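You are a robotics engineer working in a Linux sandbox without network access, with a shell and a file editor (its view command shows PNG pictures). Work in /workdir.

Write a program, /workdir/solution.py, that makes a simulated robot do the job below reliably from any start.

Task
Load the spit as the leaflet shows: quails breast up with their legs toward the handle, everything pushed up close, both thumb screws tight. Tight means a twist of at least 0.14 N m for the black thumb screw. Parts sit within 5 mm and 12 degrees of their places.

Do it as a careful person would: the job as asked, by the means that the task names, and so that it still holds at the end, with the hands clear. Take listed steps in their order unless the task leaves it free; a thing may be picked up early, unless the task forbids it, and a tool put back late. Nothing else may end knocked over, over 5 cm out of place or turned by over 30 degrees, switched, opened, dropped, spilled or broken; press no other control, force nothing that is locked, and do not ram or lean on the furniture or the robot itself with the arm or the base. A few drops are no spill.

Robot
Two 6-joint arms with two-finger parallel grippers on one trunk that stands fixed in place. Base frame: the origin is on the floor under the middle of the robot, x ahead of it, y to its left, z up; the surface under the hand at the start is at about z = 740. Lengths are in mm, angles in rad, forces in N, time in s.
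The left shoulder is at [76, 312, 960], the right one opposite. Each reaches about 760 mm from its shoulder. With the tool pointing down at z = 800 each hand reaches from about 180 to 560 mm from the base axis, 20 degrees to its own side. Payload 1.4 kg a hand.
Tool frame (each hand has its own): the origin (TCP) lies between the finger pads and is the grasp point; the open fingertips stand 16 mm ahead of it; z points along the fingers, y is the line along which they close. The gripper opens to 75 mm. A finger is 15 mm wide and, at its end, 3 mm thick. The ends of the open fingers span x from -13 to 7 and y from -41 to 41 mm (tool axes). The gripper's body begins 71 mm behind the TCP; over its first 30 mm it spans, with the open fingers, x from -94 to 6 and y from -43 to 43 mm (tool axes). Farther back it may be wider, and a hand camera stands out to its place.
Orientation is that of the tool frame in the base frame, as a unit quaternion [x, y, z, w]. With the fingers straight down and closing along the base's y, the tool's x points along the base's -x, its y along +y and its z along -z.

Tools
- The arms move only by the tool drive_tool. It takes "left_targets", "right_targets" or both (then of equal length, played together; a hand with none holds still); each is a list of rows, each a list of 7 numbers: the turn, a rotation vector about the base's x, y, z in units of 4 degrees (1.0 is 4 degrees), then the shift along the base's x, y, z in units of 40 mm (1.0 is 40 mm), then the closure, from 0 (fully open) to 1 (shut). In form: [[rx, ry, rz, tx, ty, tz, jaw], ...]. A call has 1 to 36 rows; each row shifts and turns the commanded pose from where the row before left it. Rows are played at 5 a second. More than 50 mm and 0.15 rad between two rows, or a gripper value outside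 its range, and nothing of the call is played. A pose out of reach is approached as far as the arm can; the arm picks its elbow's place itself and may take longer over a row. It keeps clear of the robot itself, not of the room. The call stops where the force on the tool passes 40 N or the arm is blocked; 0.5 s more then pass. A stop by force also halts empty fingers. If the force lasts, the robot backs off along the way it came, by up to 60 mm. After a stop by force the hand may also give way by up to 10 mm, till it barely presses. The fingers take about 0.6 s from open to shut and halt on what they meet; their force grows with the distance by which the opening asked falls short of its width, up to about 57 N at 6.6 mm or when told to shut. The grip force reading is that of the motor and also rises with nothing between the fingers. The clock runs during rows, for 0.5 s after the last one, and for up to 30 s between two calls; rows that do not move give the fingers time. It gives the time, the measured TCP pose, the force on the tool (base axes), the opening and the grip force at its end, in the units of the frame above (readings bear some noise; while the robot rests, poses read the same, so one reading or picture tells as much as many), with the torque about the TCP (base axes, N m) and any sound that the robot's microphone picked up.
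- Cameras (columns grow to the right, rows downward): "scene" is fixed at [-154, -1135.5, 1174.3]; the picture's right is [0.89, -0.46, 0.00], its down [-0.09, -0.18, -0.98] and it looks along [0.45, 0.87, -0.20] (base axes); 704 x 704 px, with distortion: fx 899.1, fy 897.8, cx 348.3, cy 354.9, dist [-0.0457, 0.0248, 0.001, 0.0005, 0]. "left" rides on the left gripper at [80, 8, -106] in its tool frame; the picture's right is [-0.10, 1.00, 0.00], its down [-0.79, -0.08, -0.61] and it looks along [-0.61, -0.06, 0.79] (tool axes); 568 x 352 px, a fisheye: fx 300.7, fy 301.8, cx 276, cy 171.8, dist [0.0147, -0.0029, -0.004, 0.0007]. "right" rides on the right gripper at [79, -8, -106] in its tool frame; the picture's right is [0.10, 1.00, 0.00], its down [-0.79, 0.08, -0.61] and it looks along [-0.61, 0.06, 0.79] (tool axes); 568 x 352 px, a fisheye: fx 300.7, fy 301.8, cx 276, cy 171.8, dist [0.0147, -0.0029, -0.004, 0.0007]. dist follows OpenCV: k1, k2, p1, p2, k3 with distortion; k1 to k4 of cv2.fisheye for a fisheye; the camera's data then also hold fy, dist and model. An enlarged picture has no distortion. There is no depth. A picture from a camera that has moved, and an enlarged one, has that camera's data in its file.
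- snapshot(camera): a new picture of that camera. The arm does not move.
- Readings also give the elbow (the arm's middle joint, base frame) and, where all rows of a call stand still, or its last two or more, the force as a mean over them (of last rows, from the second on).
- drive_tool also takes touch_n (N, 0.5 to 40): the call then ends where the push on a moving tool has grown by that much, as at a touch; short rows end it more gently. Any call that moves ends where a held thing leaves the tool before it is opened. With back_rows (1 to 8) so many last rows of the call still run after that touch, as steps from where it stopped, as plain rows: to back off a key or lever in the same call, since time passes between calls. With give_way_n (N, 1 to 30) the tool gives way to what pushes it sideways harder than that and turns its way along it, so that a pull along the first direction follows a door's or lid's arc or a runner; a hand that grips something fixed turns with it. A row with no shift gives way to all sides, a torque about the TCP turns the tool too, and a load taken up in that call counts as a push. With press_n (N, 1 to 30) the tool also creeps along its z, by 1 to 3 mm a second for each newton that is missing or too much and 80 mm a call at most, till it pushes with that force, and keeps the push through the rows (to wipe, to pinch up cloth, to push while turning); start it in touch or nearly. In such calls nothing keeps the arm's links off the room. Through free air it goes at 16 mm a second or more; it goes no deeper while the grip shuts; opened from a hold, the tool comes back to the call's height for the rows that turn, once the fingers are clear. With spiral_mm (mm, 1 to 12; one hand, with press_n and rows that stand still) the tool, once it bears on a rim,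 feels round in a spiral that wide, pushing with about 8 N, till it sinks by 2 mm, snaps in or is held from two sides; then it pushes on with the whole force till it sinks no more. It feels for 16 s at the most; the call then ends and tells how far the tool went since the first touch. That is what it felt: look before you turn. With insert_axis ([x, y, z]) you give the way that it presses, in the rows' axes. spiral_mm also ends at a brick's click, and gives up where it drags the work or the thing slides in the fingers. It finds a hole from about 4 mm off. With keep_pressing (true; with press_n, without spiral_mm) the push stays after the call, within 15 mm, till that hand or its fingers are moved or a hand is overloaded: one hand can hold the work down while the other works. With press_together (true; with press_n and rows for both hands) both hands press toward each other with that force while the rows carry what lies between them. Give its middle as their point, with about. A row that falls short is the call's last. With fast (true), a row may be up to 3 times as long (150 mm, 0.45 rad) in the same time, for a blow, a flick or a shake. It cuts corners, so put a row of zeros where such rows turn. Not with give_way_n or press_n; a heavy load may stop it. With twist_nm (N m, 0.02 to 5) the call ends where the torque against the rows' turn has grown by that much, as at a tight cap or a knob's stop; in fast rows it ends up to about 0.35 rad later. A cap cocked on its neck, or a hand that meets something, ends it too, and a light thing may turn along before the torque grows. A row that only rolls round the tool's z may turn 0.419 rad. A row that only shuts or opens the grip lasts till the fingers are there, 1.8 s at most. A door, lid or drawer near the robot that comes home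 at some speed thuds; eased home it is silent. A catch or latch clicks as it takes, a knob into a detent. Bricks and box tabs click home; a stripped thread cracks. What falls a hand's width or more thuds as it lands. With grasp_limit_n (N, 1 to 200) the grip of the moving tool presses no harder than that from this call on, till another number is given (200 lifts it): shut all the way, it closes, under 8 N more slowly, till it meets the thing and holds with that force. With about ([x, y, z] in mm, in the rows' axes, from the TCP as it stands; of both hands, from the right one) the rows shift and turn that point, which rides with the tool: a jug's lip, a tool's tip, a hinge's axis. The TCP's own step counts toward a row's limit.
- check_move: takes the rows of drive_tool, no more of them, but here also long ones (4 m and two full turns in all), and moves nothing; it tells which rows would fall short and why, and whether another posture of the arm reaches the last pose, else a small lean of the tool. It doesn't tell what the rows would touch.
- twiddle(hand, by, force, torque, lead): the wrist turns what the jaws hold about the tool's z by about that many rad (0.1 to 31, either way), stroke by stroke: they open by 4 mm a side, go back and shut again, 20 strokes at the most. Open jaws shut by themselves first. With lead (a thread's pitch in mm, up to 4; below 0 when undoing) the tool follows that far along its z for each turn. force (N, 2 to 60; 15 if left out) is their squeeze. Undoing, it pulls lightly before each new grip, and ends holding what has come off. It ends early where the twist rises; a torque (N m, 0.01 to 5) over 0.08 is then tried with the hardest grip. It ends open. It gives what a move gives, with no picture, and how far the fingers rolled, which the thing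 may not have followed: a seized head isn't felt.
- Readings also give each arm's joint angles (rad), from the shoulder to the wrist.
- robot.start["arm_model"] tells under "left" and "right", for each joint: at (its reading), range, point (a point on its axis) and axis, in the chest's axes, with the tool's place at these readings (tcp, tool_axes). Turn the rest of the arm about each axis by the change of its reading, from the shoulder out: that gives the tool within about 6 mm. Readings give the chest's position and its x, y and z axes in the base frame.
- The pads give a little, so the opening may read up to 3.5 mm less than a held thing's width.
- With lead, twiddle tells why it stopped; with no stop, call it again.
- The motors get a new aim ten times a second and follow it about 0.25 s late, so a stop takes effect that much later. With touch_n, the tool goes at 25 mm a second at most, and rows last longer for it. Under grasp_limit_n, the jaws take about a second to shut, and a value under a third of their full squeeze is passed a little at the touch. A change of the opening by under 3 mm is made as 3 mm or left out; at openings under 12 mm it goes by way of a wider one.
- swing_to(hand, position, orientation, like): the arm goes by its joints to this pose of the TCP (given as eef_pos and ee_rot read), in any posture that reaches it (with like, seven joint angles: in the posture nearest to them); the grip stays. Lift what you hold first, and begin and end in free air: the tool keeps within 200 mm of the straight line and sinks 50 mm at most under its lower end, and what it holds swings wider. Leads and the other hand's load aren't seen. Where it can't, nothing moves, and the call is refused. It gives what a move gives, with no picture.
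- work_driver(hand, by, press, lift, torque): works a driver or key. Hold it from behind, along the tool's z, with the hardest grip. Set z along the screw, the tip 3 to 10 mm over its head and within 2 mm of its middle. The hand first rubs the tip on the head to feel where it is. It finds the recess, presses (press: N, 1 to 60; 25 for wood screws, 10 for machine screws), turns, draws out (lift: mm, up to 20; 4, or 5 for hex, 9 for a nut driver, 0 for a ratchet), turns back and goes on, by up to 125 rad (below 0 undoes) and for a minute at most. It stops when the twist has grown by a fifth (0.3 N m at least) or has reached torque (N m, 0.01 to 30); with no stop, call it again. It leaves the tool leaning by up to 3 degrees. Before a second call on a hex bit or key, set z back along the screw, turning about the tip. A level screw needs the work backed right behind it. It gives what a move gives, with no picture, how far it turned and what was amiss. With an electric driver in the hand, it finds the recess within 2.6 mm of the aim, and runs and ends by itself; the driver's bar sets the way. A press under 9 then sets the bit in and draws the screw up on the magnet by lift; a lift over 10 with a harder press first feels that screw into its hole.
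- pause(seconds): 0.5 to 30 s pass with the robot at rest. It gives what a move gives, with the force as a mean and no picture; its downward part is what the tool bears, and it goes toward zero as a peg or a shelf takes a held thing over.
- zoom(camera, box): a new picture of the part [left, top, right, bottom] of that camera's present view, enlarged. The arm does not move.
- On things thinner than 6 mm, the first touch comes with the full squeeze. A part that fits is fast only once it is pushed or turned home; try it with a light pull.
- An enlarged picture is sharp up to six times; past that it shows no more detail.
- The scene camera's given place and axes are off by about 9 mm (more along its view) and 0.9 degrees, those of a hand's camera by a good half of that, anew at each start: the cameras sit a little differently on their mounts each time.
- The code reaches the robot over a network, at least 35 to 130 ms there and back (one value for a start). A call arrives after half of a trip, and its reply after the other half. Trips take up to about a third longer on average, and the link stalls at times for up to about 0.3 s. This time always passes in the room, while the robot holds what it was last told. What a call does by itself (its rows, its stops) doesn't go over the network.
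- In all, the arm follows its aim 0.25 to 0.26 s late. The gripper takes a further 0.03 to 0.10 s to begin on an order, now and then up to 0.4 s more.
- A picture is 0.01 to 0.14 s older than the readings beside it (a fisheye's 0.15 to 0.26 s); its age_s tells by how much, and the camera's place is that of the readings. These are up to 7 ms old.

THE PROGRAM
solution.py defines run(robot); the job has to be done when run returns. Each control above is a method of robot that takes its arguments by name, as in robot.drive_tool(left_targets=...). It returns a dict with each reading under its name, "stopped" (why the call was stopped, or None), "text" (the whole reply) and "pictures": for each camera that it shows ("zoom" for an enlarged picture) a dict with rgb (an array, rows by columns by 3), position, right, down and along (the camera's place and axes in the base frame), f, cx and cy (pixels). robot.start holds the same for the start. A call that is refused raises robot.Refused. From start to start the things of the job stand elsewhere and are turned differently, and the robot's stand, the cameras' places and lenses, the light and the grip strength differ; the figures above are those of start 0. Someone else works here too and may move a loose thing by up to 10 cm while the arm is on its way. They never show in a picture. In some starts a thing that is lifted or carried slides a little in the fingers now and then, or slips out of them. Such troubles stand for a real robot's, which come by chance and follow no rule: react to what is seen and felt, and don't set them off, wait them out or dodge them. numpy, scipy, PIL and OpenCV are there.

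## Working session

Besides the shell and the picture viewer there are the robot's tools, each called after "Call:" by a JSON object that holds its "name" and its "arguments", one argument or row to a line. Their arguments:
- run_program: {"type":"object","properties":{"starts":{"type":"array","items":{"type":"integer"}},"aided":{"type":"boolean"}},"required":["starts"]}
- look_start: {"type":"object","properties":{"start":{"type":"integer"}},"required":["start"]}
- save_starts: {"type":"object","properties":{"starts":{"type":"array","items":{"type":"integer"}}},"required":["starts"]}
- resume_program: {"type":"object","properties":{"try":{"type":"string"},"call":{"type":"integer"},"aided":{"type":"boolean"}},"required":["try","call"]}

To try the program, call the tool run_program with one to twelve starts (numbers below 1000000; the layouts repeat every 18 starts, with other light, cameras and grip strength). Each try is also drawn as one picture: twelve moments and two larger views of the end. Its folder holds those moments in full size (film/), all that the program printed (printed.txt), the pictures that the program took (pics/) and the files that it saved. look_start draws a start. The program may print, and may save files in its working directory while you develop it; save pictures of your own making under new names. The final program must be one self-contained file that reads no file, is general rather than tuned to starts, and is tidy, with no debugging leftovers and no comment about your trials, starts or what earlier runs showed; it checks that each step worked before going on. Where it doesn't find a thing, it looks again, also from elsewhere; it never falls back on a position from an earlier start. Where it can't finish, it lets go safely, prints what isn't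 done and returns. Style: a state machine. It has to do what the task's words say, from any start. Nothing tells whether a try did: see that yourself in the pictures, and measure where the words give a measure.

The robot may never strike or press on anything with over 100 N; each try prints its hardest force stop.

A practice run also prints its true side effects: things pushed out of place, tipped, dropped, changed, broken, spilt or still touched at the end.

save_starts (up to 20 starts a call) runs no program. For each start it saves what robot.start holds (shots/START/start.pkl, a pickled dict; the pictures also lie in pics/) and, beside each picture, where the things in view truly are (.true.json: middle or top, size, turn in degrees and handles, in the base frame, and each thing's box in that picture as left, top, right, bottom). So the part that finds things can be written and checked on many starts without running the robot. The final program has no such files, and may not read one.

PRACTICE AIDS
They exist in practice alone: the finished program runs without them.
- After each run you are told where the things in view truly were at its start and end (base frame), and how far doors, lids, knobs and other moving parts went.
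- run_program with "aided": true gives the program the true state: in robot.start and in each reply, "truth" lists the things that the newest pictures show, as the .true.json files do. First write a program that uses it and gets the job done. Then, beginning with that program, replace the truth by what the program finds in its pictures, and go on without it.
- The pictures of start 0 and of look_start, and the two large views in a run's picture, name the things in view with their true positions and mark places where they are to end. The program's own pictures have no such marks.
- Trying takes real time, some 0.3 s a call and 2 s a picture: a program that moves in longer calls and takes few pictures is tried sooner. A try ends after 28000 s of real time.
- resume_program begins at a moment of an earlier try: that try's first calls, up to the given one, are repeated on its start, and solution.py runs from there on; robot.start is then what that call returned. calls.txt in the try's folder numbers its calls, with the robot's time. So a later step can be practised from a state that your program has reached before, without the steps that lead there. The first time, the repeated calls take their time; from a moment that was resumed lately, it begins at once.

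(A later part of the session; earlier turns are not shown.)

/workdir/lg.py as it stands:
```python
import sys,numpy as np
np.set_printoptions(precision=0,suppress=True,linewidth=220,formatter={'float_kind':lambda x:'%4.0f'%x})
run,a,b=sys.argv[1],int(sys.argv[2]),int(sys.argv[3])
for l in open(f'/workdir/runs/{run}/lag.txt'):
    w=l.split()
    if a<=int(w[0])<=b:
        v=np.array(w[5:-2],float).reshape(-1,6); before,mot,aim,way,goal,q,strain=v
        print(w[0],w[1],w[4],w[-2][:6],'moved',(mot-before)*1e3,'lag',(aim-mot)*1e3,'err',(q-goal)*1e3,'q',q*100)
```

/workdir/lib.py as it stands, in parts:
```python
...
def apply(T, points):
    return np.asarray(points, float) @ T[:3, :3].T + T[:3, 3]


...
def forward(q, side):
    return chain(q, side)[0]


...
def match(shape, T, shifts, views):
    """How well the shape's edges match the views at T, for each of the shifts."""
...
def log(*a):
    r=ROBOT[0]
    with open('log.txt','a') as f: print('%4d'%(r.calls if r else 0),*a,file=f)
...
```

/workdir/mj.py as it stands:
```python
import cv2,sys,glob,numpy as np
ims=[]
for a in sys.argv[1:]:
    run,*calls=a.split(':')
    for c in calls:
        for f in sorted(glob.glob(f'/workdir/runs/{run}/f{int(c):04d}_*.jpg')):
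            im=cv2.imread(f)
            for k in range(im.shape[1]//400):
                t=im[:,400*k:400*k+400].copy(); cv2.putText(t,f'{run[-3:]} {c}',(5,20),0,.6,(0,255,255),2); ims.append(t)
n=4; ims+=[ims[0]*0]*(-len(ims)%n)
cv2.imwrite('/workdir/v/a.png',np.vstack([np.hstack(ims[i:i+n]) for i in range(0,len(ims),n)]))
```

```bash
cd /workdir && cat > t32.py <<'E'
import re,numpy as np
np.set_printoptions(precision=1,suppress=True,linewidth=200)
num=r'\[([^\]]*)\]'
Z={'bearing':755,'end fork':751,'double fork':751,'handle':753.5,'screw':752.5,'quail':765.5}
for s in (0,1,2,4,7,9,12,13,15,17):
    last=None; out=[]
    for l in open(f'runs/046_start{s}/log.txt'):
        m=re.match(r'\s*(\d+)\s+(observe|take) ([a-z ]+) ([\d.]+) '+num+r'.*TRUE '+num+r' y(\S+) t(\d+)',l)
        if not m: continue
        p=np.array(m[5].split(),float); t=np.array(m[6].split(','),float)
        if float(m[4])<.45 or (int(m[8])>5 and m[3]!='screw'): last=None; continue
        if m[2]=='observe': last=(m[3],p,t)
        elif last and last[0]==m[3]:
            out.append('%s%s z%+.1f s%s'%(m[1],m[3][:2],last[1][2]-Z[m[3]],(p-last[1])[:2]))
    print(s,' | '.join(out))
E
python3 t32.py; ls runs/046_start13/film runs/046_start13/*.png
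```

```text
0 125do z+1.3 s[-5.5 -3.3] | 153do z-0.3 s[-5.8  1.4] | 181be z-0.7 s[-1.1 -2.2] | 207be z+0.9 s[0.3 0.7] | 281be z+1.4 s[-0.7 -1.6] | 347en z+0.7 s[-0.7 -6. ] | 415qu z+1.0 s[ 1. -1.] | 454qu z+1.9 s[ 0.3 -2.1] | 525qu z-2.6 s[2.7 1.8] | 567qu z+0.2 s[1.9 2.6]
1 125do z+0.2 s[ 3.  -3.9] | 150be z+0.4 s[-0.1  0.3] | 176be z+1.2 s[ 0.2 -0.6] | 240en z+0.9 s[-0.7  0.9]
2 124be z+1.3 s[-1.1 -1.1] | 153be z-0.4 s[-0.5  1.7] | 218en z+0.1 s[ 0.6 -0.4] | 286qu z+1.2 s[0.5 0.1] | 413qu z+0.4 s[-0.1 -1.3] | 520do z+5.6 s[-3.8 -4.1] | 551do z+5.5 s[-4.5 -4. ]
4 133qu z+0.2 s[1. 5.] | 405be z+1.4 s[2.3 0.1]
7 125be z+1.6 s[ 0.7 -1.4] | 462en z+0.7 s[ 0.6 -4.6] | 487en z+1.1 s[-2.5 -2.2] | 554qu z+2.1 s[1.5 1.7] | 598qu z+1.4 s[-1.8 -1.5] | 635qu z+1.3 s[-0.8 -0.3]
9 143do z+1.0 s[0.  0.9] | 170be z+1.3 s[ 0.7 -0.4] | 264en z-0.1 s[-0.3 -3.8] | 288en z+0.8 s[ 0.1 -2.3] | 354qu z+1.3 s[1.1 0.7] | 492do z+1.7 s[-1.4  1.4]
12 161do z-0.1 s[-0.4 -3.4] | 191do z+0.5 s[0.8 1.9] | 272do z-2.3 s[-3.2 -2.1] | 302be z+1.0 s[-3.5 -3.3] | 333be z+0.1 s[-0.5 -1.9] | 363be z+0.0 s[-0.2  0. ] | 390be z+0.4 s[-1.2 -1.8] | 437be z+0.7 s[ 0.6 -0.1]
13 141be z+1.1 s[ 0.4 -0.3] | 169be z+0.9 s[-1.9 -1.9] | 237en z-3.0 s[-0.3  2.8] | 266en z+1.4 s[-1.1 -0.8] | 317en z-1.4 s[-2.6  1. ]
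15 148sc z+3.8 s[-5.2 -0.1] | 178be z+0.0 s[ 1.2 -1.1] | 239en z-1.5 s[-1.9  1. ] | 312qu z+1.3 s[1.5 0.9] | 420do z-1.8 s[-0.7  4.2] | 442do z-0.8 s[ 2.1 -2.7] | 527qu z+0.9 s[ 0.3 -0.3] | 622do z-0.2 s[-1.6  2.8] | 681qu z+0.7 s[ 0.8 -2.5] | 778en z-1.5 s[ 1.5 -0.2] | 808en z-3.2 s[0.  0.1] | 834en z-1.2 s[ 2.4 -2.1] | 958ha z+0.6 s[ 0.2 -0.1] | 1024sc z+0.4 s[ 1.4 -0.4] | 1276sc z-0.4 s[-1.1 -2.2] | 1490sc z+1.3 s[-0.2  0.4] | 1521sc z-1.0 s[-1.1  0.7] | 1551sc z-0.5 s[0.2 0.9]
17 165ha z-1.8 s[ 1.8 -1.5] | 194ha z+2.9 s[-0.1  0.9] | 222be z-1.1 s[3.2 3.4] | 248be z-0.1 s[-1.  -0.1] | 445en z-1.4 s[ 0.5 -1.7] | 474en z+0.4 s[ 0.1 -3.7] | 546qu z+1.6 s[0.5 0.5] | 651do z+1.2 s[ 0.  -0.7] | 724qu z+1.3 s[0.7 3.2]
runs/046_start13/film.png

runs/046_start13/film:
00_0s.png
01_27s.png
02_59s.png
03_85s.png
04_162s.png
05_229s.png
06_326s.png
07_403s.png
08_568s.png
09_712s.png
10_932s.png
11_988s.png
```

```bash
cd /workdir && ./L 046 13 328 400 165 | grep -v "CHECK\|STATE"; python3 mj.py 046_start13:367:390
```

```text
 328 TROUBLE Dropped the end fork has slipped out of the left hand ['fetch', 'transfer', 'put_down', 'go', 'travel', 'followed', 'follow']
 342   observe end fork 0.21 [515.0 -0.6 752.9] y-93.1 r[-0.1 -0.1 -4.9] d[-8.5 -11.3 1.9] TRUE [593, 4, 754] y-27 t90
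 342 TROUBLE Missing the end fork is not where it was ['_run_module_as_main', '_run_code', '<module>', 'recover', 'observe']
 366   observe end fork 0.36 [629.1 146.2 750.9] y-122.0 r[0.0 0.5 -6.1] d[-1.3 3.4 -0.6] TRUE [593, 4, 754] y-27 t90
 374   slide left 13.4/11.0 r[0.1 0.2 -0.0] d[-0.7 0.1 0.0] 0.0
 378   dragged end fork left [595.3 131.6 764.9] x[4.8 55.1 -14.8] z[47.3 -12.1 -30.0] [-35.0 0.2 0.0] [591.8 150.0 751.1]
 380 !! drive_tool {'stopped': 'stopped in row 4 (left hand): the force on the tool passed its limit at 49 N (the readings are from after the stop); the commanded po
 387   observe end fork 0.37 [591.0 153.3 749.1] y-131.7 r[-0.0 0.7 -14.5] d[-2.6 -2.2 -2.0] TRUE [593, 4, 754] y-27 t90
 393   slide left 11.2/11.0 r[-0.0 -0.1 -0.0] d[-0.5 0.4 0.0] 0.0
 397   dragged end fork left [579.6 145.2 780.1] x[-5.2 56.4 -8.5] z[48.8 0.0 -30.0] [-35.0 0.2 0.0] [554.4 146.5 747.2]Traceback (most recent call last):
  File "/workdir/mj.py", line 10, in <module>
    n=4; ims+=[ims[0]*0]*(-len(ims)%n)
               ~~~^^^
IndexError: list index out of range
```

View /workdir/v/a.png

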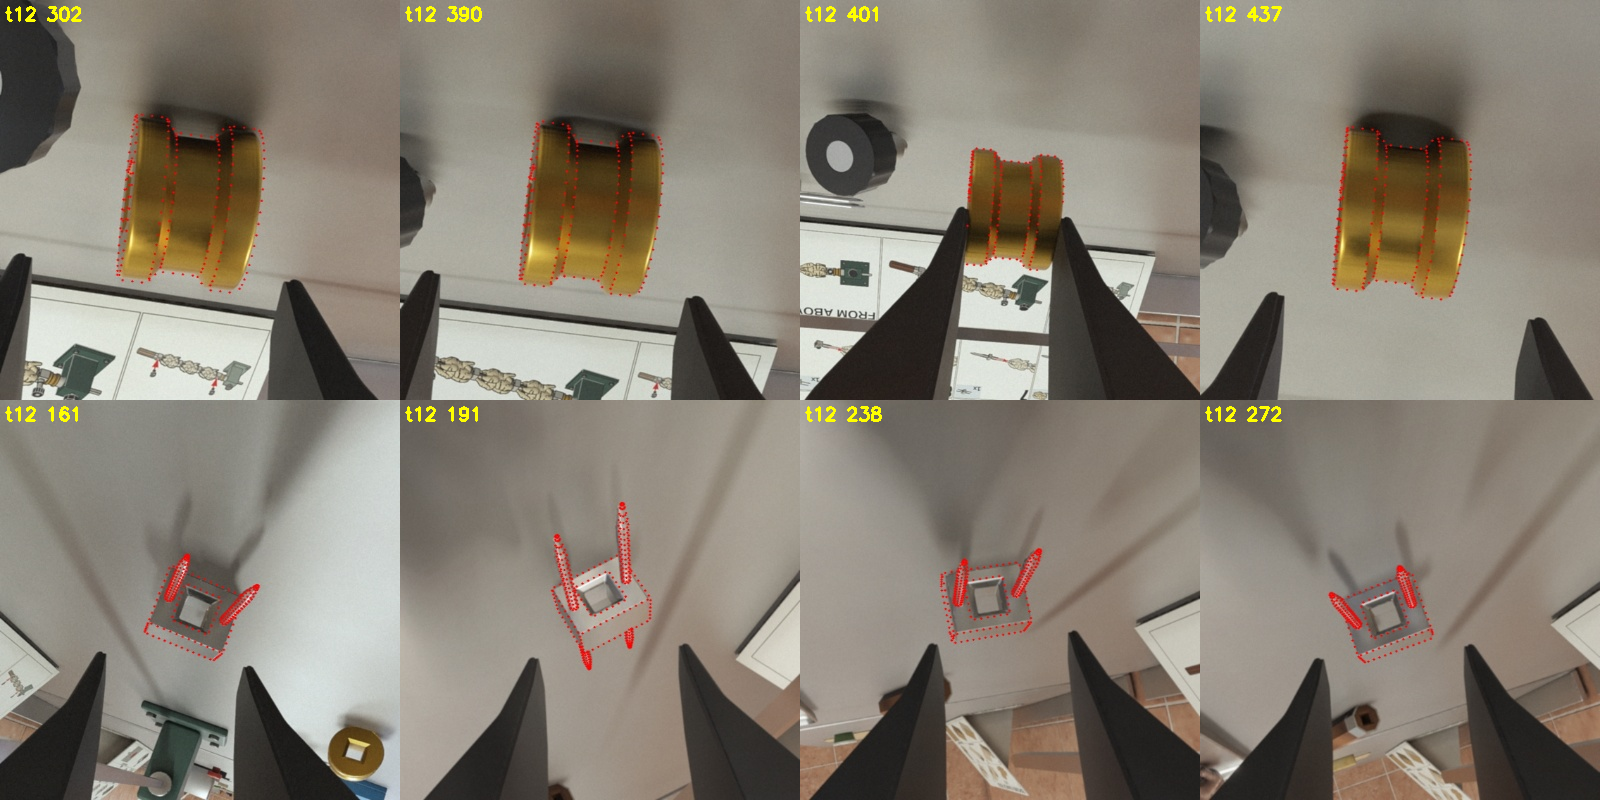

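```bash
cd /workdir && awk '$1>=342 && $1<=404' runs/046_start13/log.txt | grep "identify\|fit_at" | cut -c1-150; python3 mj.py 046_start13:366:387; grep -h "end fork" runs/046_start13/log.txt | head -5 | cut -c1-150
```

```text
 357   fit_at_spot end fork 0.51 [625.4 146.6 751.5] y-116.0 r[-0.1 -0.0 0.9] d[0.4 -0.3 0.2] TRUE [593, 4, 754] y-27 t90
 357   identify 3 [608.0 126.0] 1 0.51 0.51 end fork [625.4 146.6 751.5]
 366   fit_at_spot end fork 0.46 [625.7 148.4 750.9] y-117.0 r[-0.1 0.0 0.1] d[-0.0 -0.1 -0.2] TRUE [593, 4, 754] y-27 t90
 366   fit_at_spot end fork 0.40 [625.0 148.5 766.0] y54.3 r[1.2 -0.0 3.8] d[-0.1 0.5 3.5] TRUE [593, 4, 754] y-27 t90
 387   fit_at_spot end fork 0.52 [589.0 146.0 747.2] y43.5 r[-0.1 -0.4 0.3] d[-3.1 -0.2 -0.1] TRUE [593, 4, 754] y-27 t90
 387   fit_at_spot end fork 0.43 [592.3 149.2 757.9] y43.8 r[-0.1 0.4 0.7] d[6.3 -0.1 -2.0] TRUE [593, 4, 754] y-27 t90
  91   identify 7 [430.0 516.0] 2 0.54 0.21 end fork [430.8 510.3 753.4]
  91   identify 7 [546.0 460.0] 2 0.52 0.16 end fork [549.3 463.9 751.9]
 227 STATE clear end fork
 227 STATE fetch end fork
 233   observe end fork 0.81 [434.1 509.7 748.0] y-174.0 r[-0.2 -0.1 -0.5] d[-3.3 1.0 -3.2] TRUE [417, 509, 756] y-174 t0
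```

View /workdir/v/a.png

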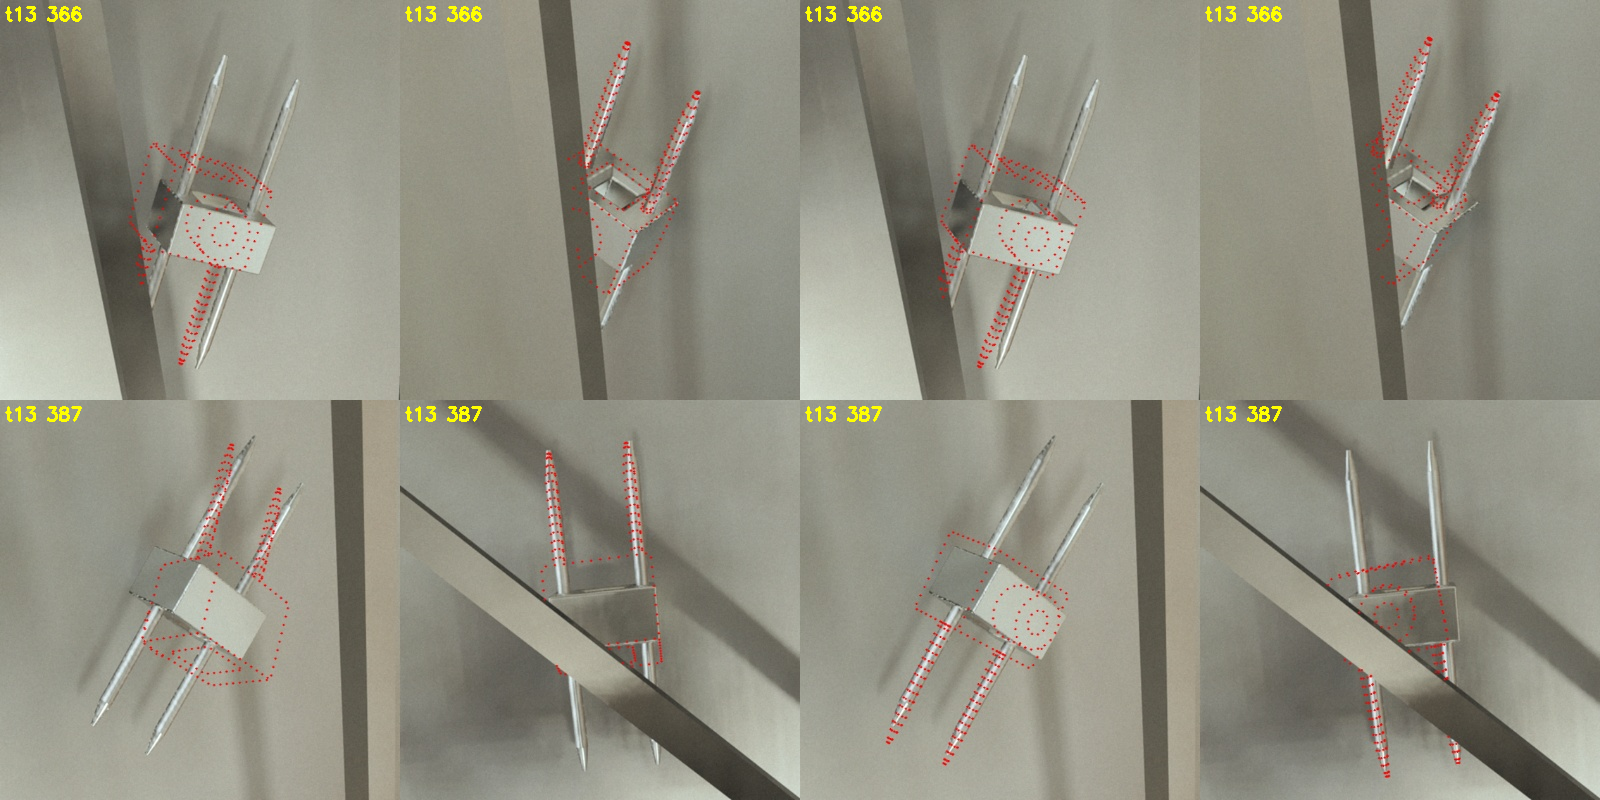

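```bash
cd /workdir && for x in "13 110 131" "17 116 153" "17 385 441" "9 120 138" "12 214 234" "1 268 288"; do set -- $x; echo "== $1"; ./L 046 $1 $2 $3 170 | grep "observe\|slide\|dragged\|settle"; done; python3 lg.py 046_start13 123 130; python3 lg.py 046_start17 129 136
```

```text
== 13
 120   observe double fork 0.43 [623.0 144.5 748.5] y59.2 r[-0.2 -0.3 -0.6] d[1.5 1.2 -0.6] TRUE [625, 145, 751] y59 t0
 126   slide left 11.7/11.0 r[0.2 0.3 -0.3] d[-0.8 -0.4 0.0] 0.0
 130   dragged double fork left [591.4 131.1 765.1] x[4.8 55.1 -14.8] z[47.3 -12.1 -30.0] [-82.7 35.5 0.0] [534.1 177.8 751.3]
== 17
 119   observe end fork 0.72 [602.0 -2.2 749.8] y-42.8 r[-0.1 0.4 -1.4] d[0.2 0.7 -1.3] TRUE [619, -15, 756] y-43 t0
 132   slide left 8.5/11.0 r[-0.2 -0.3 0.1] d[1.1 0.2 0.1] 0.0
 136   dragged end fork left [591.8 -2.9 780.4] x[3.7 56.4 9.2] z[53.2 0.0 -21.3] [-90.0 -0.0 0.0] [511.4 3.4 749.8]
 143   observe handle 0.77 [626.6 -145.6 756.6] y101.3 r[0.2 -1.6 1.3] d[0.8 2.4 3.3] TRUE [634, -146, 753] y101 t0
 149   slide right 10.1/11.0 r[-0.2 -0.2 -0.0] d[1.1 0.3 0.0] 0.0
 153   dragged handle right [630.7 -192.6 779.3] x[-50.1 25.9 9.9] z[21.1 48.8 -21.3] [-32.6 -83.9 0.0] [594.7 -225.0 756.6]
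== 17
 386   observe end fork 0.70 [596.0 -3.0 750.4] y-45.5 r[0.0 -0.4 -1.9] d[1.6 -0.3 -2.7] TRUE [613, -15, 756] y-44 t0
 396   slide left 7.8/11.0 r[-0.1 -0.3 0.2] d[1.3 0.7 0.0] 0.0
 400   dragged end fork left [585.8 -1.1 781.7] x[7.4 55.1 -13.8] z[51.8 -12.3 -21.3] [-90.0 -0.0 0.0] [498.7 3.7 750.4]
 407   observe end fork 0.10 [506.9 12.3 752.2] y-31.5 r[0.3 0.2 13.9] d[-0.3 11.9 1.8] TRUE [598, -15, 756] y-38 t0
 407 TROUBLE Missing the end fork is not where it was ['_run_module_as_main', '_run_code', '<module>', 'fetch', 'observe']
 417   observe end fork 0.08 [498.8 6.2 748.6] y-32.2 r[0.0 -0.3 13.3] d[-1.8 1.9 -1.8] TRUE [598, -15, 756] y-38 t0
 417 TROUBLE Missing the end fork is not where it was ['_run_module_as_main', '_run_code', '<module>', 'recover', 'observe']
 440   observe end fork 0.80 [580.1 -4.1 749.6] y-38.2 r[-0.2 0.3 -1.2] d[0.1 0.3 -1.1] TRUE [598, -15, 756] y-38 t0
== 9
 120   observe double fork 0.68 [580.8 15.6 747.1] y47.1 r[0.2 -0.1 1.3] d[2.9 1.1 -3.8] TRUE [583, 13, 751] y-133 t0
 127   slide right 12.2/11.0 r[-0.0 0.4 0.4] d[-1.4 0.7 0.0] 0.0
 131   dragged double fork right [549.8 2.8 761.5] x[13.3 -51.5 -21.4] z[42.8 23.5 -30.0] [-62.6 -64.7 0.0] [516.3 -40.7 747.1]
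 138   observe double fork 0.68 [529.1 -43.0 752.0] y47.5 r[0.1 -0.4 0.4] d[7.0 -10.9 4.8] TRUE [532, -44, 751] y-132 t0
== 12
 214   observe double fork 0.62 [629.2 14.1 750.1] y-79.1 r[-0.3 -0.1 -0.0] d[-0.6 -0.5 -1.8] TRUE [634, 12, 751] y101 t0
 223   slide left 10.0/11.0 r[-0.0 -0.2 -0.3] d[0.1 -2.2 0.6] 0.0
 227   dragged double fork left [620.0 13.5 774.6] x[-15.0 49.6 -24.4] z[48.8 0.0 -30.0] [-35.0 -0.0 -0.0] [598.7 18.3 750.1]
 234   observe double fork 0.62 [601.6 16.3 751.0] y-79.2 r[0.2 0.0 -0.1] d[2.5 2.4 0.9] TRUE [604, 16, 751] y101 t0
== 1
 268   observe end fork 0.83 [342.3 36.1 754.3] y-23.2 r[-0.2 -0.2 -0.5] d[0.2 1.0 0.8] TRUE [364, 34, 754] y-23 t90
 277   slide left 7.3/11.0 r[-0.5 -0.4 -0.1] d[2.6 -3.8 -0.0] 0.0
 281   dragged end fork left [334.1 35.4 781.9] x[-6.6 56.4 -7.5] z[43.0 0.0 -37.8] [-32.2 -13.7 0.0] [308.5 26.6 754.3]
 288   observe end fork 0.18 [320.2 35.6 751.1] y-16.0 r[0.6 -7.1 -1.1] d[7.2 3.2 12.9] TRUE [361, 33, 754] y-23 t90
123 1 35 travel moved [ 117  311  133 -883  -32 -3014] lag [  -7   26  -21   30  -19  -14] err [  -4   -0    0   -6    4    1] q [  38   98  180  -64  169 -119]
124 1 1 settle moved [   0    2    0    0  -10   -2] lag [  -7   24  -21   36  -22  -12] err [   0    2    0   -5    4   -2] q [  38   98  180  -64  168 -119]
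125 1 2 slide moved [   5   12    0   -2    3    0] lag [   4   27  -26  -17   18  -12] err [   1   -2    5    4   -6   -1] q [  38   99  180  -64  168 -119]
126 1 1 slide moved [  -5   19   -9  -12    2   -3] lag [  -7   26  -23  -18   16   -9] err [   0   -1    1    5   -4   -4] q [  38  101  179  -66  168 -120]
127 1 1 drag moved [   0   14    2    1    0   -2] lag [  -7   34  -12   38    7    3] err [   0   14    2    0    0   -2] q [  38  102  179  -65  168 -120]
128 1 13 glide moved [  -7 -155  440 -272  -21  -10] lag [  -5  -25   20   20  -13    5] err [   0   10   -2   20  -13   -9] q [  38   87  223  -93  166 -121]
129 1 1 drag moved [   0   -7    0  -10    0    1] lag [  -5  -36    9  -27   -3   -6] err [   0   -7    0  -10    0    0] q [  38   86  223  -94  166 -121]
130 1 2 glide moved [   0  -35    2   36    2   -1] lag [  -5  -38   16   28   -5   -5] err [   0    4   -8    6    0   -0] q [  38   83  223  -90  166 -121]
129 1 1 slide moved [   0    4   -4    0   -1    0] lag [   8   40   -8   47  -20   22] err [  -1   -1   -1   -6    1   -2] q [  74  126  135  -52  224 -140]
130 1 1 slide moved [   0    0   -2    2    0    0] lag [   8   44   -5   49  -22   23] err [  -1   -3   -2   -4    1   -2] q [  74  126  135  -52  224 -140]
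131 1 1 slide moved [   0    0    2    0    0    0] lag [   8   46   23   53  -23   24] err [  -1   -3    0   -4    1   -2] q [  74  126  135  -52  224 -140]
132 1 1 slide moved [   0    0    0   -2    1    0] lag [   8   31   15   25  -11   16] err [   0    0    0   -1    0    0] q [  74  126  135  -52  224 -140]
133 1 1 drag moved [   0    2    0    2   -3    2] lag [   8   52   28   68  -28   26] err [   0    2    0    1   -2    1] q [  74  126  135  -52  224 -140]
134 1 14 glide moved [ 127 -145  382 -141  105  100] lag [  15  -38   22   -0   12   19] err [  -9   20   -0   15  -16    6] q [  87  112  173  -66  234 -130]
135 1 1 drag moved [   5  -23    4  -21   19    0] lag [  10  -35    8  -18   17    7] err [   5  -23    4  -21   19    0] q [  87  109  174  -68  236 -130]
136 1 2 glide moved [   0  -33    9   17    1    0] lag [  10  -36   16   22   16    7] err [   0   -1   -3   -3    1    0] q [  87  106  175  -67  236 -130]
```

```bash
cd /workdir && ./L 046 15 1030 1242 150 | grep "boss\|slide\|azimuth" | grep -v find_boss | cut -c1-130; echo; ./L 046 15 1280 1470 150 | grep "boss\|slide\|azimuth\|stroke\|sunk\|swing" | grep -v find_boss | cut -c1-130
```

```text
1031   azimuth (np.float64(0.2825705724830401), np.float64(-0.5890486225480862))
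1040   boss [485.5 304.9 840.2] tip [482.5 304.4 857.2] miss [-44.7 36.5 0.0] tool [474.0 310.4 895.1]
1049   slide left 5.8/13.0 r[0.0 -0.6 0.1] d[3.2 0.8 0.7] 23.4
1051   boss [485.2 307.1 841.0] tip [489.5 301.9 841.3] miss [-5.7 6.3 0.0] tool [478.7 307.8 881.5]
1064   slide left 3.2/8.5 r[0.0 -0.3 -0.1] d[1.4 0.0 0.1] 23.4
1066   boss [484.2 307.0 840.7] tip [485.6 308.0 840.8] miss [-1.6 -0.9 0.0] tool [474.9 314.2 881.0]
1077   slide left 2.7/8.5 r[0.2 -0.6 0.1] d[0.7 0.8 0.0] 23.4
1079   boss [483.4 307.2 840.8] tip [485.2 308.0 840.7] miss [-1.1 -1.4 0.0] tool [474.1 314.1 880.9]
1090   slide left 2.4/8.5 r[0.2 -0.5 -0.1] d[1.8 0.2 0.3] 23.4
1092   boss [484.4 306.4 840.5] tip [486.8 306.4 841.1] miss [-4.9 1.9 0.0] tool [475.8 312.6 881.3]
1104   slide left 2.6/8.5 r[0.0 -0.5 -0.0] d[0.8 0.5 0.0] 23.4
1106   boss [484.4 307.2 840.9] tip [482.6 309.3 841.1] miss [0.9 -1.3 0.0] tool [471.5 315.5 881.3]
1114   slide left 4.5/8.5 r[0.1 -0.4 -0.5] d[3.1 -2.7 0.1] 23.4
1116   boss [484.2 307.2 840.5] tip [486.9 305.2 839.2] miss [2.8 -2.3 0.0] tool [475.8 311.6 879.4]
1125   slide left 0.7/8.5 r[0.0 -0.5 -0.2] d[1.7 -0.1 0.0] 23.4
1127   boss [486.6 305.6 840.7] tip [492.9 301.8 841.1] miss [-8.0 5.2 0.0] tool [481.6 308.2 881.3]
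1140   slide left 3.0/8.5 r[-0.0 -0.7 0.2] d[2.4 0.6 0.1] 23.4
1142   boss [483.6 307.5 841.0] tip [486.7 308.5 840.9] miss [-2.6 -1.4 0.0] tool [475.2 314.9 881.0]
1154   slide left 2.7/8.5 r[0.1 -0.4 -0.0] d[2.6 0.8 0.1] 23.4
1156   boss [484.5 307.3 840.8] tip [487.0 307.9 840.8] miss [-2.9 -0.3 0.0] tool [475.7 314.3 881.0]
1169   slide left 2.3/8.5 r[-0.1 -0.7 -0.3] d[1.3 -0.6 0.0] 23.4
1171   boss [485.3 307.3 840.9] tip [486.5 306.3 841.1] miss [-2.4 1.9 0.0] tool [475.0 313.0 881.3]
1184   slide left 2.5/8.5 r[0.5 -0.6 0.4] d[2.6 2.7 0.3] 23.4
1186   boss [486.0 307.0 842.2] tip [486.6 311.8 841.5] miss [2.3 -7.2 0.0] tool [475.1 317.9 881.7]
1198   slide left 4.5/8.5 r[-0.1 0.0 -0.1] d[1.6 0.6 0.3] 23.4
1200   boss [485.3 308.1 841.8] tip [492.3 303.8 839.8] miss [1.1 -2.0 0.0] tool [481.2 310.5 880.1]
1212   slide left 2.1/8.5 r[-0.2 -0.1 0.3] d[0.3 0.3 0.2] 23.4
1214   boss [485.0 306.4 840.2] tip [492.1 303.3 840.4] miss [-8.0 3.7 0.0] tool [480.9 310.0 880.6]
1225   slide left 2.8/8.5 r[-0.3 -0.2 0.0] d[-0.4 0.0 0.1] 23.4
1227   boss [483.3 307.3 840.5] tip [483.8 306.8 840.4] miss [0.1 -0.0 0.0] tool [472.6 313.6 880.5]
1239   slide left 2.6/8.5 r[0.1 -0.4 0.0] d[1.9 0.5 0.1] 23.4
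1241   boss [483.2 308.1 840.6] tip [486.1 307.4 840.4] miss [-2.0 -0.0 0.0] tool [474.7 314.0 880.5]
1242 TROUBLE Trouble the screw does not go into the boss ['_run_module_as_main', '_run_code', '<module>', 'set_screw', 'insert']

1286   azimuth (np.float64(0.28526848936256344), np.float64(-0.5890486225480862))
1295   boss [486.0 305.5 840.5] tip [480.5 304.8 856.4] miss [-40.4 34.6 0.0] tool [472.4 312.5 896.5]
1306   slide left 7.1/13.0 r[0.1 -0.7 -0.2] d[2.0 -0.6 0.3] 23.6
1308   boss [484.7 307.3 841.0] tip [488.6 301.2 839.9] miss [0.9 2.5 0.0] tool [479.2 308.6 879.9]
1320   slide left 2.0/8.5 r[0.2 -0.6 -0.2] d[1.2 0.1 0.0] 23.6
1322   boss [486.8 305.7 840.4] tip [492.0 305.4 840.5] miss [-5.3 0.4 0.0] tool [481.7 311.2 880.5]
1336   slide left 6.6/8.5 r[0.1 -0.2 -0.2] d[0.2 -0.7 0.2] 23.6
1338   boss [484.2 307.2 841.0] tip [487.0 305.1 836.6] miss [20.0 -15.2 0.0] tool [477.0 310.9 876.6]
1352   sunk 4.9 [486.0 304.8 871.7] x[-0.7 -0.1 -57.3] z[-47.6 31.9 0.5] [485.7 305.0 821.6] x[1.2 -57.3 -0.1] z[0.1 -0.1 57.3] TR
1352   swing left [-10.9 0.0 1.6] x[8.6 -0.0 56.7] z[56.7 0.0 -8.6] (np.float64(-5.497787143782138), np.float64(-8.246680715673207
1359   stroke r[0.1 0.3 -156.5] d[1.2 4.9 -0.1] [-3.0 -2.0 5.0] 23.9 None
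1366   stroke r[-0.3 0.3 -156.8] d[3.2 5.3 0.9] [0.0 -6.0 6.0] 23.8 None
1373   stroke r[0.0 0.4 -156.5] d[0.4 3.9 1.1] [-9.0 -5.0 10.0] 23.6 None
1380   stroke r[0.8 0.3 -156.5] d[1.4 4.2 0.1] [-6.0 -3.0 8.0] 23.8 None
1387   stroke r[0.3 0.3 -156.6] d[2.4 5.7 0.8] [-5.0 0.0 4.0] 24.1 None
1394   stroke r[0.2 -0.3 -156.1] d[1.4 4.0 0.6] [0.0 -4.0 3.0] 23.9 None
1401   stroke r[-0.1 0.3 -157.0] d[2.3 6.1 -0.4] [0.0 -5.0 9.0] 23.8 None
1408   stroke r[0.4 -0.3 -157.0] d[2.9 4.8 0.2] [-4.0 -3.0 6.0] 23.6 None
1415   stroke r[0.1 0.3 -157.0] d[2.7 3.4 1.2] [-2.0 -8.0 9.0] 23.9 None
1422   stroke r[0.5 0.5 -156.7] d[2.1 3.7 -0.2] [-4.0 -3.0 8.0] 24.1 None
1427   stroke r[0.4 0.2 -157.0] d[3.2 4.3 0.4] [-7.0 -8.0 4.0] 23.9 None
1434   stroke r[-0.2 -0.0 -157.0] d[5.2 6.6 0.8] [-1.0 -5.0 6.0] 23.8 None
1441   stroke r[-0.3 0.2 -157.3] d[7.4 5.1 -0.0] [-2.0 -7.0 6.0] 23.8 None
1446   stroke r[-0.1 -0.6 -142.2] d[2.3 2.6 -1.0] [-2.0 3.0 2.0] 23.6 stopped in row 28 (left hand): the torque grew by the amount
1453   stroke r[-0.3 -1.1 -44.4] d[2.6 1.0 -0.4] [-2.0 1.0 20.0] 23.8 None
1458   stroke r[-0.5 -0.9 -24.4] d[2.7 1.8 -0.7] [1.0 -1.0 -4.0] 23.6 stopped in row 8 (left hand): the torque grew by the amount 
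1466   stroke r[-0.3 -0.4 -5.5] d[0.9 0.4 -0.7] [0.0 -2.0 -2.0] 23.9 stopped in row 5 (left hand): the torque grew by the amount a
```

```bash
cd /workdir && grep -ln "spiral" *.py old/* -r 2>/dev/null | head; grep -l "spiral" runs/*/printed.txt runs/*/log.txt 2>/dev/null | head; grep -n "spiral" screw_dev.py skills_dev.py exp*.py | head; ./L 046 15 1555 1780 150 | grep "boss\|slide\|azimuth\|stroke\|sunk\|swing" | grep -v find_boss | cut -c1-130
```

```text
runs/029_start8/printed.txt
1559   azimuth (np.float64(0.27476846998936977), np.float64(1.1780972450961724))
1569   boss [484.7 -29.0 838.9] tip [489.0 -25.5 857.5] miss [-29.8 -76.0 0.0] tool [485.7 -34.7 896.1]
1583   slide right 5.7/13.0 r[0.4 -0.6 0.1] d[2.6 1.4 0.3] 23.6
1585   boss [487.5 -25.2 839.3] tip [487.6 -30.9 839.6] miss [-1.2 2.7 0.0] tool [483.9 -40.2 878.2]
1599   slide right 7.5/8.5 r[0.0 0.4 0.0] d[-1.4 -0.9 0.4] 23.6
1601   boss [484.8 -28.9 838.6] tip [484.7 -29.0 835.0] miss [15.4 41.2 0.0] tool [481.7 -38.1 873.7]
1615   sunk 4.3 [486.5 -29.1 869.1] x[-0.7 -0.8 -57.3] z[-21.8 -53.0 1.0] [486.3 -29.3 818.4] x[0.8 57.3 -0.2] z[-0.5 0.2 57.3] TR
1615   swing right [-9.7 0.0 5.3] x[27.5 -0.0 50.3] z[50.3 0.0 -27.5] (np.float64(-4.516039439535327), np.float64(-6.8722339297276
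1623   stroke r[1.8 -1.0 -133.8] d[-6.2 0.1 -1.2] [-10.0 0.0 12.0] 23.4 None
1630   stroke r[1.7 -1.6 -134.5] d[-6.3 -1.8 -0.2] [-7.0 3.0 5.0] 23.4 None
1637   stroke r[2.7 -1.5 -134.9] d[-4.2 -2.9 1.0] [-2.0 2.0 5.0] 22.2 None
1644   stroke r[3.1 -1.0 -135.0] d[-5.3 -0.8 0.7] [-3.0 6.0 8.0] 22.2 None
1651   stroke r[1.1 -1.2 -134.4] d[-5.6 -2.5 -0.2] [-4.0 4.0 8.0] 23.6 None
1658   stroke r[1.6 -1.4 -134.3] d[-5.9 -1.3 -1.5] [-10.0 1.0 11.0] 23.4 None
1665   stroke r[1.4 -1.7 -134.4] d[-4.6 -3.5 1.1] [-3.0 2.0 5.0] 22.0 None
1672   stroke r[1.2 -1.3 -134.8] d[-6.9 -1.3 0.7] [-5.0 5.0 6.0] 22.0 None
1679   stroke r[0.1 -1.0 -135.1] d[-7.1 -0.8 0.0] [-5.0 3.0 3.0] 24.1 None
1686   stroke r[1.3 -1.6 -135.1] d[-4.8 -3.3 0.1] [-6.0 4.0 6.0] 20.7 None
1693   stroke r[1.9 -1.6 -135.1] d[-5.9 -2.2 1.0] [-2.0 4.0 8.0] 22.0 None
1700   stroke r[1.9 -1.8 -134.9] d[-5.6 0.0 1.1] [0.0 2.0 11.0] 22.2 None
1707   stroke r[0.3 -1.3 -134.3] d[-7.7 -0.0 -0.9] [-4.0 4.0 8.0] 24.1 None
1714   stroke r[2.1 -1.2 -135.0] d[-5.8 -1.0 0.2] [-4.0 2.0 1.0] 23.4 None
1721   stroke r[1.7 -1.0 -134.9] d[-7.4 -2.0 -0.1] [-9.0 5.0 5.0] 21.5 None
1728   stroke r[0.9 -2.0 -135.2] d[-5.6 -1.7 0.8] [-9.0 7.0 5.0] 21.9 None
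1735   stroke r[0.9 -1.8 -134.1] d[-6.5 0.0 0.6] [-6.0 -1.0 13.0] 21.5 None
1742   stroke r[2.8 0.4 -56.3] d[-0.9 6.3 1.1] [-2.0 4.0 -1.0] 0.0 stopped in row 11 (right hand): the held thing left the tool; t
1750   stroke r[-0.5 -1.1 -42.2] d[-3.4 -0.1 -0.3] [-1.0 5.0 14.0] 23.6 stopped in row 18 (right hand): the torque grew by the amo
1757   stroke r[2.2 -0.5 -44.4] d[-1.7 8.1 8.2] [-1.0 0.0 1.0] 0.8 stopped in row 17 (right hand): the held thing left the tool; t
1764   stroke r[-0.1 -0.7 -10.5] d[-1.5 -1.1 -0.5] [-4.0 1.0 10.0] 23.4 stopped in row 6 (right hand): the torque grew by the amou
1777   sunk 10.2 [485.3 -35.7 863.1] x[-1.2 0.1 -57.3] z[-21.8 -53.0 0.4] [485.6 -31.4 818.4] x[1.4 57.3 -0.1] z[-0.6 0.1 57.3] TR
1780 SPENT 5677 173.229515808 {'swing_to': array([9.0, 9.6, 7.8]), 'pause': array([258.0, 455.0, 48288.3]), 'snapshot': array([48.
```

```bash
cd /workdir && grep -c "" runs/04[0-5]*/log.txt | tr '\n' ' '; for f in runs/04[0-5]*/log.txt; do n=$(grep -c "  boss " $f); [ $n -gt 0 ] && echo $f && grep "azimuth\|  boss \|sunk\|go into" $f | awk '/azimuth/{n=0} /  boss /{n++} /sunk|go into/{if(n)print "   tries",n-1,$2,$3; n=0}'; done
```

```text
runs/040_start7/log.txt:1 runs/041_start7/log.txt:4 runs/042_start7/log.txt:58 runs/043_start7/log.txt:242 runs/044_start0/log.txt:49 runs/044_start10/log.txt:42 runs/044_start11/log.txt:100 runs/044_start2/log.txt:34 runs/044_start3/log.txt:77 runs/044_start4/log.txt:62 runs/044_start5/log.txt:87 runs/044_start6/log.txt:143 runs/044_start7/log.txt:226 runs/044_start8/log.txt:295 runs/045_start0/log.txt:216 runs/045_start1/log.txt:99 runs/045_start11/log.txt:435 runs/045_start13/log.txt:163 runs/045_start14/log.txt:95 runs/045_start17/log.txt:341 runs/045_start2/log.txt:112 runs/045_start4/log.txt:344 runs/045_start5/log.txt:148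 runs/045_start7/log.txt:167 
```

```bash
cd /workdir && grep -n -i "spiral" runs/029_start8/printed.txt | cut -c1-400 | head -12; ls runs/029_start8 | head -20; grep -n "spiral" -B3 -A6 runs/029_start8/*.py 2>/dev/null | head -40; grep -h "held\b" runs/046_start15/calls.txt | head -3; sed -n 1,5p runs/046_start15/printed.txt | cut -c1-300
```

```text
22:spiral tip [14.7  0.1 -9.1] axis [12.8 -1.1] az -2 [-4.0, -1.8, 9.8] [-0.05, 0.12, 0.03] 23.5 en [541, 287, 825] -90 8 bl [546, 305, 857] -138 8 
23:CHECK spiral call 442 t 754.7
calls.txt
film
film.png
m.png
pics
printed.txt
solution.py
1411-    robot,S=restore(robot); L,R=S['arms']; W=S['W']; rod=get(W,'rod')[0]; s=S['s']; fk=S['fk']
1412-    top,ims,at,rep,shot=tools(robot,S,L,fk)
1413-    L.glide(at(1,0),6); L.settle(at(1,0),.7,6); rep('over'); shot()
1414:    r=drive({L:L.rows_to([L.aim]*2,[0,0])},press_n=8,spiral_mm=4,insert_axis=[0,0,-1]); print(r['text'][:700]); rep('spiral'); shot()
1415:    checkpoint(robot,'spiral',S)
1416-    montage(ims)
Trouble in state clear: the screw is not where it was
Trouble in state fetch: the fingers do not get round the end fork
Trouble in state set_screw: the screw does not go into the boss
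Trouble in state fetch: the fingers do not get round the screw
loaded 9 screws 2
```

```bash
cd /workdir && cat > t33.py <<'E'
from dev import *
import sys
run,a,b=sys.argv[1],int(sys.argv[2]),int(sys.argv[3])
for l in open(f'/workdir/runs/{run}/lag.txt'):
    w=l.split()
    if a<=int(w[0])<=b:
        v=np.array(w[5:-2],float).reshape(-1,6); before,mot,aim,way,goal,q,strain=v; s=int(w[1])
        tip=lambda q:apply(forward(q,s),(0,0,0))
        print(w[0],w[4],w[-2][:6],'goal',tip(goal),'is',tip(q)-tip(goal),'want',((goal-q+mot-before)*1e3).round().astype(int),'moved',((mot-before)*1e3).round().astype(int),'lag',((aim-mot)*1e3).round().astype(int))
E
timeout 60 python3 t33.py 046_start15 1128 1170
```

```text
1128 1 glide goal [476.3 306.1 880. ] is [-0.2 -0.  -2.9] want [  0 -12  -5  17   0   0] moved [ 0 -4 -3  9  0  0] lag [  5 -22 -14  12  17 -12]
1129 5 glide goal [467.5 312.1 879.2] is [3.6 1.3 1.9] want [-29 -29  17  30 -16 -19] moved [-30 -23   2  37 -16 -25] lag [ -3 -25  24   4  -9  -7]
1130 1 settle goal [467.5 312.3 879.8] is [-0.6 -0.4  0.1] want [ 0 -7 12  0  0  7] moved [ 0 -8 12  5 -2  4] lag [ -3 -22  20  -1  -7  12]
1131 1 settle goal [467.5 312.  880.4] is [-0.5 -0.1 -0.4] want [ 0  0  0 -5  0  2] moved [ 0  0  0 -2  0  0] lag [ -3 -22  20 -37  -7  14]
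1132 1 settle goal [467.5 312.  880.4] is [-0.5 -0.1 -0.4] want [ 0  0  0 -3  0  2] moved [0 0 0 0 0 0] lag [ -3 -22  20 -39  -7  17]
1133 1 settle goal [467.5 312.  880.4] is [-0.5 -0.1 -0.4] want [ 0  0  0 -3  0  2] moved [0 0 0 0 0 0] lag [ -3 -22  20 -43  -7  20]
1134 1 settle goal [467.5 312.  880.4] is [ 0.  -0.2  1.4] want [ 0  0  0 -3  0  2] moved [ 0 -4  0 -3  0 10] lag [ -3 -18  20 -44  -7  13]
1135 1 slide goal [467.5 312.1 878.8] is [1.2 1.2 2.1] want [  1  10   4 -10   5  -7] moved [  0   4  10 -26  11  -1] lag [ -3  28  14 -27  13 -11]
1136 1 slide goal [467.5 312.1 878. ] is [-0.2  0.8 -1.4] want [ 1  8 -5 12 -7 -6] moved [ 0 10  2  0 -2  0] lag [ -3  24  -6  15  -7 -11]
1137 1 slide goal [467.5 312.1 873.6] is [2.3 0.9 2.5] want [ 1 11  1 -8 -7 -7] moved [  0   9   0 -20  -5  -2] lag [ -3  27  -7 -22  -4  -9]
1138 1 slide goal [467.4 312.1 873.1] is [2.5 0.9 3.1] want [ 1  3  1 11 -1 -5] moved [ 0  0  0 -1  0  0] lag [-3 32 25 21  1 -9]
1139 1 slide goal [467.4 312.1 873.2] is [2.5 0.9 2.9] want [ 1  3  1 13 -1 -5] moved [0 0 0 1 0 0] lag [-3 33 26 24  2 -9]
1140 1 slide goal [469.9 313.  876.2] is [-0.  -0.3  0.1] want [ 0  0  0 -1  0  0] moved [ 0  0  0 -1 -2  0] lag [-3 25 19  5 -5 -9]
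1143 1 glide goal [469.9 312.7 879.8] is [ 0.6  0.3 -2.1] want [  0 -12  -6  17   0   0] moved [ 0 -5 -2  3  0 -4] lag [ -3 -25  -7   5  -5  -5]
1144 1 glide goal [467.9 311.3 879. ] is [-0.1  0.8 -0.7] want [  9 -11  -6  34   5   3] moved [  9 -11   0  24  10   2] lag [  6 -22 -13  12  14  -7]
1145 1 settle goal [467.6 311.4 878.6] is [-1.9  0.2 -1. ] want [ 0  0  0  0 -8 -2] moved [ 0 -3  0 14 -3 -2] lag [  6 -19 -13  -2 -15  -5]
1146 1 settle goal [467.7 311.4 880.1] is [-2.6 -0.9 -2.3] want [-2  0 -7  0 -5  2] moved [-2  0  0  2 -7  2] lag [  8 -20 -20  -4 -12  -7]
1147 1 settle goal [467.8 311.2 880.3] is [ 0.1 -0.   1.9] want [ 2  0 -8  0  0  0] moved [ 2 -6 -7  0  0  0] lag [  6 -14 -22  -4 -12  -7]
1148 1 settle goal [467.9 311.2 879. ] is [0.5 0.1 1. ] want [ 0 13  0 -7  0  0] moved [ 0 11  0 -9  0  0] lag [  6  27 -22 -35 -12  -7]
1149 1 settle goal [468.1 311.2 878.4] is [0.8 0.2 0.4] want [0 4 0 0 0 0] moved [ 0  5  0 -5  0  0] lag [  6  26 -22 -29 -12  -7]
1150 1 slide goal [467.8 311.3 875.7] is [1.9 0.9 2.7] want [ 0  5  6 -8  5  1] moved [ 0  2  0 -5  7  0] lag [  6  30   7 -34  12  -7]
1151 1 slide goal [467.8 311.3 875.4] is [1.6 0.8 1.8] want [ 0  4  6 -4 -3 -1] moved [ 0  3  0  0 -2 -2] lag [  6  31  11 -25  -8  -5]
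1152 1 slide goal [467.8 311.3 874.3] is [2.1 0.8 2.2] want [ 0  4  8 -9 -3  1] moved [ 0  4  0 -5 -2  0] lag [  6  32  14 -22  -5  -5]
1153 1 slide goal [467.8 311.3 873.5] is [2.6 0.9 2.7] want [ 0  3 10 -8 -1  3] moved [ 0  2  0 -4  0  2] lag [  6  35  17 -15  -2  -7]
1154 1 slide goal [470.4 312.3 876.2] is [ 0.  -0.1  0.2] want [ 0 -2  0  0  0 -2] moved [ 0 -2  0  0 -1 -2] lag [  6  29  11 -35 -10  -5]
1157 1 glide goal [470.5 312.1 879.9] is [2.6 0.3 0.4] want [  0 -10  -6  17   0   2] moved [  1  -4 -12  11   0   2] lag [  5 -21 -14   9 -10  -7]
1158 1 glide goal [468.4 311.5 878.9] is [ 2.3 -0.5  2.4] want [ -1 -10  11  12   0   1] moved [  2 -10   2  15   0   0] lag [  3 -19  15   4 -10  -7]
1159 1 settle goal [468.5 311.2 878.7] is [1.4 0.1 1.7] want [0 0 7 0 9 0] moved [0 0 0 6 7 0] lag [  3 -19  21  -2  15  -7]
1160 1 settle goal [468.7 311.1 879.4] is [-0.6 -0.1 -0.8] want [ 0  0  0  7  0 -6] moved [ 0  0  5  1  1 -2] lag [  3 -19  15   7  14 -11]
1161 1 settle goal [468.4 311.1 880. ] is [-1.4 -0.3 -2.3] want [ 0 -4  0  0  0  0] moved [ 0  0  0  7  0 -1] lag [  3 -23  15   0  14 -10]
1162 1 settle goal [468.5 311.2 878.9] is [-1.6 -0.1 -1.4] want [  0   0   0 -11   0   1] moved [ 0  0  0 -1  2  1] lag [  3 -23  15 -42  12 -11]
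1163 1 settle goal [468.5 311.4 878.7] is [-0.3  0.2 -0.4] want [ 0  0  0 -9  0 -1] moved [ 0  0  0 -7  2 -1] lag [  3 -23  15 -42  10 -10]
1164 1 slide goal [468.3 311.5 875.3] is [2.4 0.3 4.9] want [ -9  13  10 -27 -11   4] moved [ -7   3   9 -35  -9   3] lag [ -7  27  16 -32 -17   9]
1165 1 slide goal [468.3 311.5 877.2] is [ 0.3 -0.6  0.9] want [-2  5 -2 18 -3  1] moved [ 0  2 -2 17 -2  0] lag [ -7  24  -4   5 -10   9]
1166 1 slide goal [468.3 311.5 875.1] is [-0.6 -0.8  0.9] want [ -2   9   3 -10  -1   1] moved [ 0  4  2 -2  0  0] lag [ -7  26  18 -35  -9   9]
1167 1 slide goal [468.3 311.4 873. ] is [ 0.8 -0.8  3.2] want [ -2  11   4 -17  -1   1] moved [ -2   5   0 -12  -8   0] lag [ -5  28  22 -30   0   9]
1168 1 slide goal [468.3 311.4 873.2] is [ 1.4 -0.6  3.3] want [ 0  5  4 -4 10  1] moved [  0   0   3 -10   3   2] lag [ -5  30  21 -13  26   7]
1169 1 slide goal [469.6 310.8 876.5] is [-0. -0.  0.] want [ 0  0  0  0 -2  0] moved [ 0  0  0  0 -2  0] lag [ -5  22  14 -33  18   7]
```

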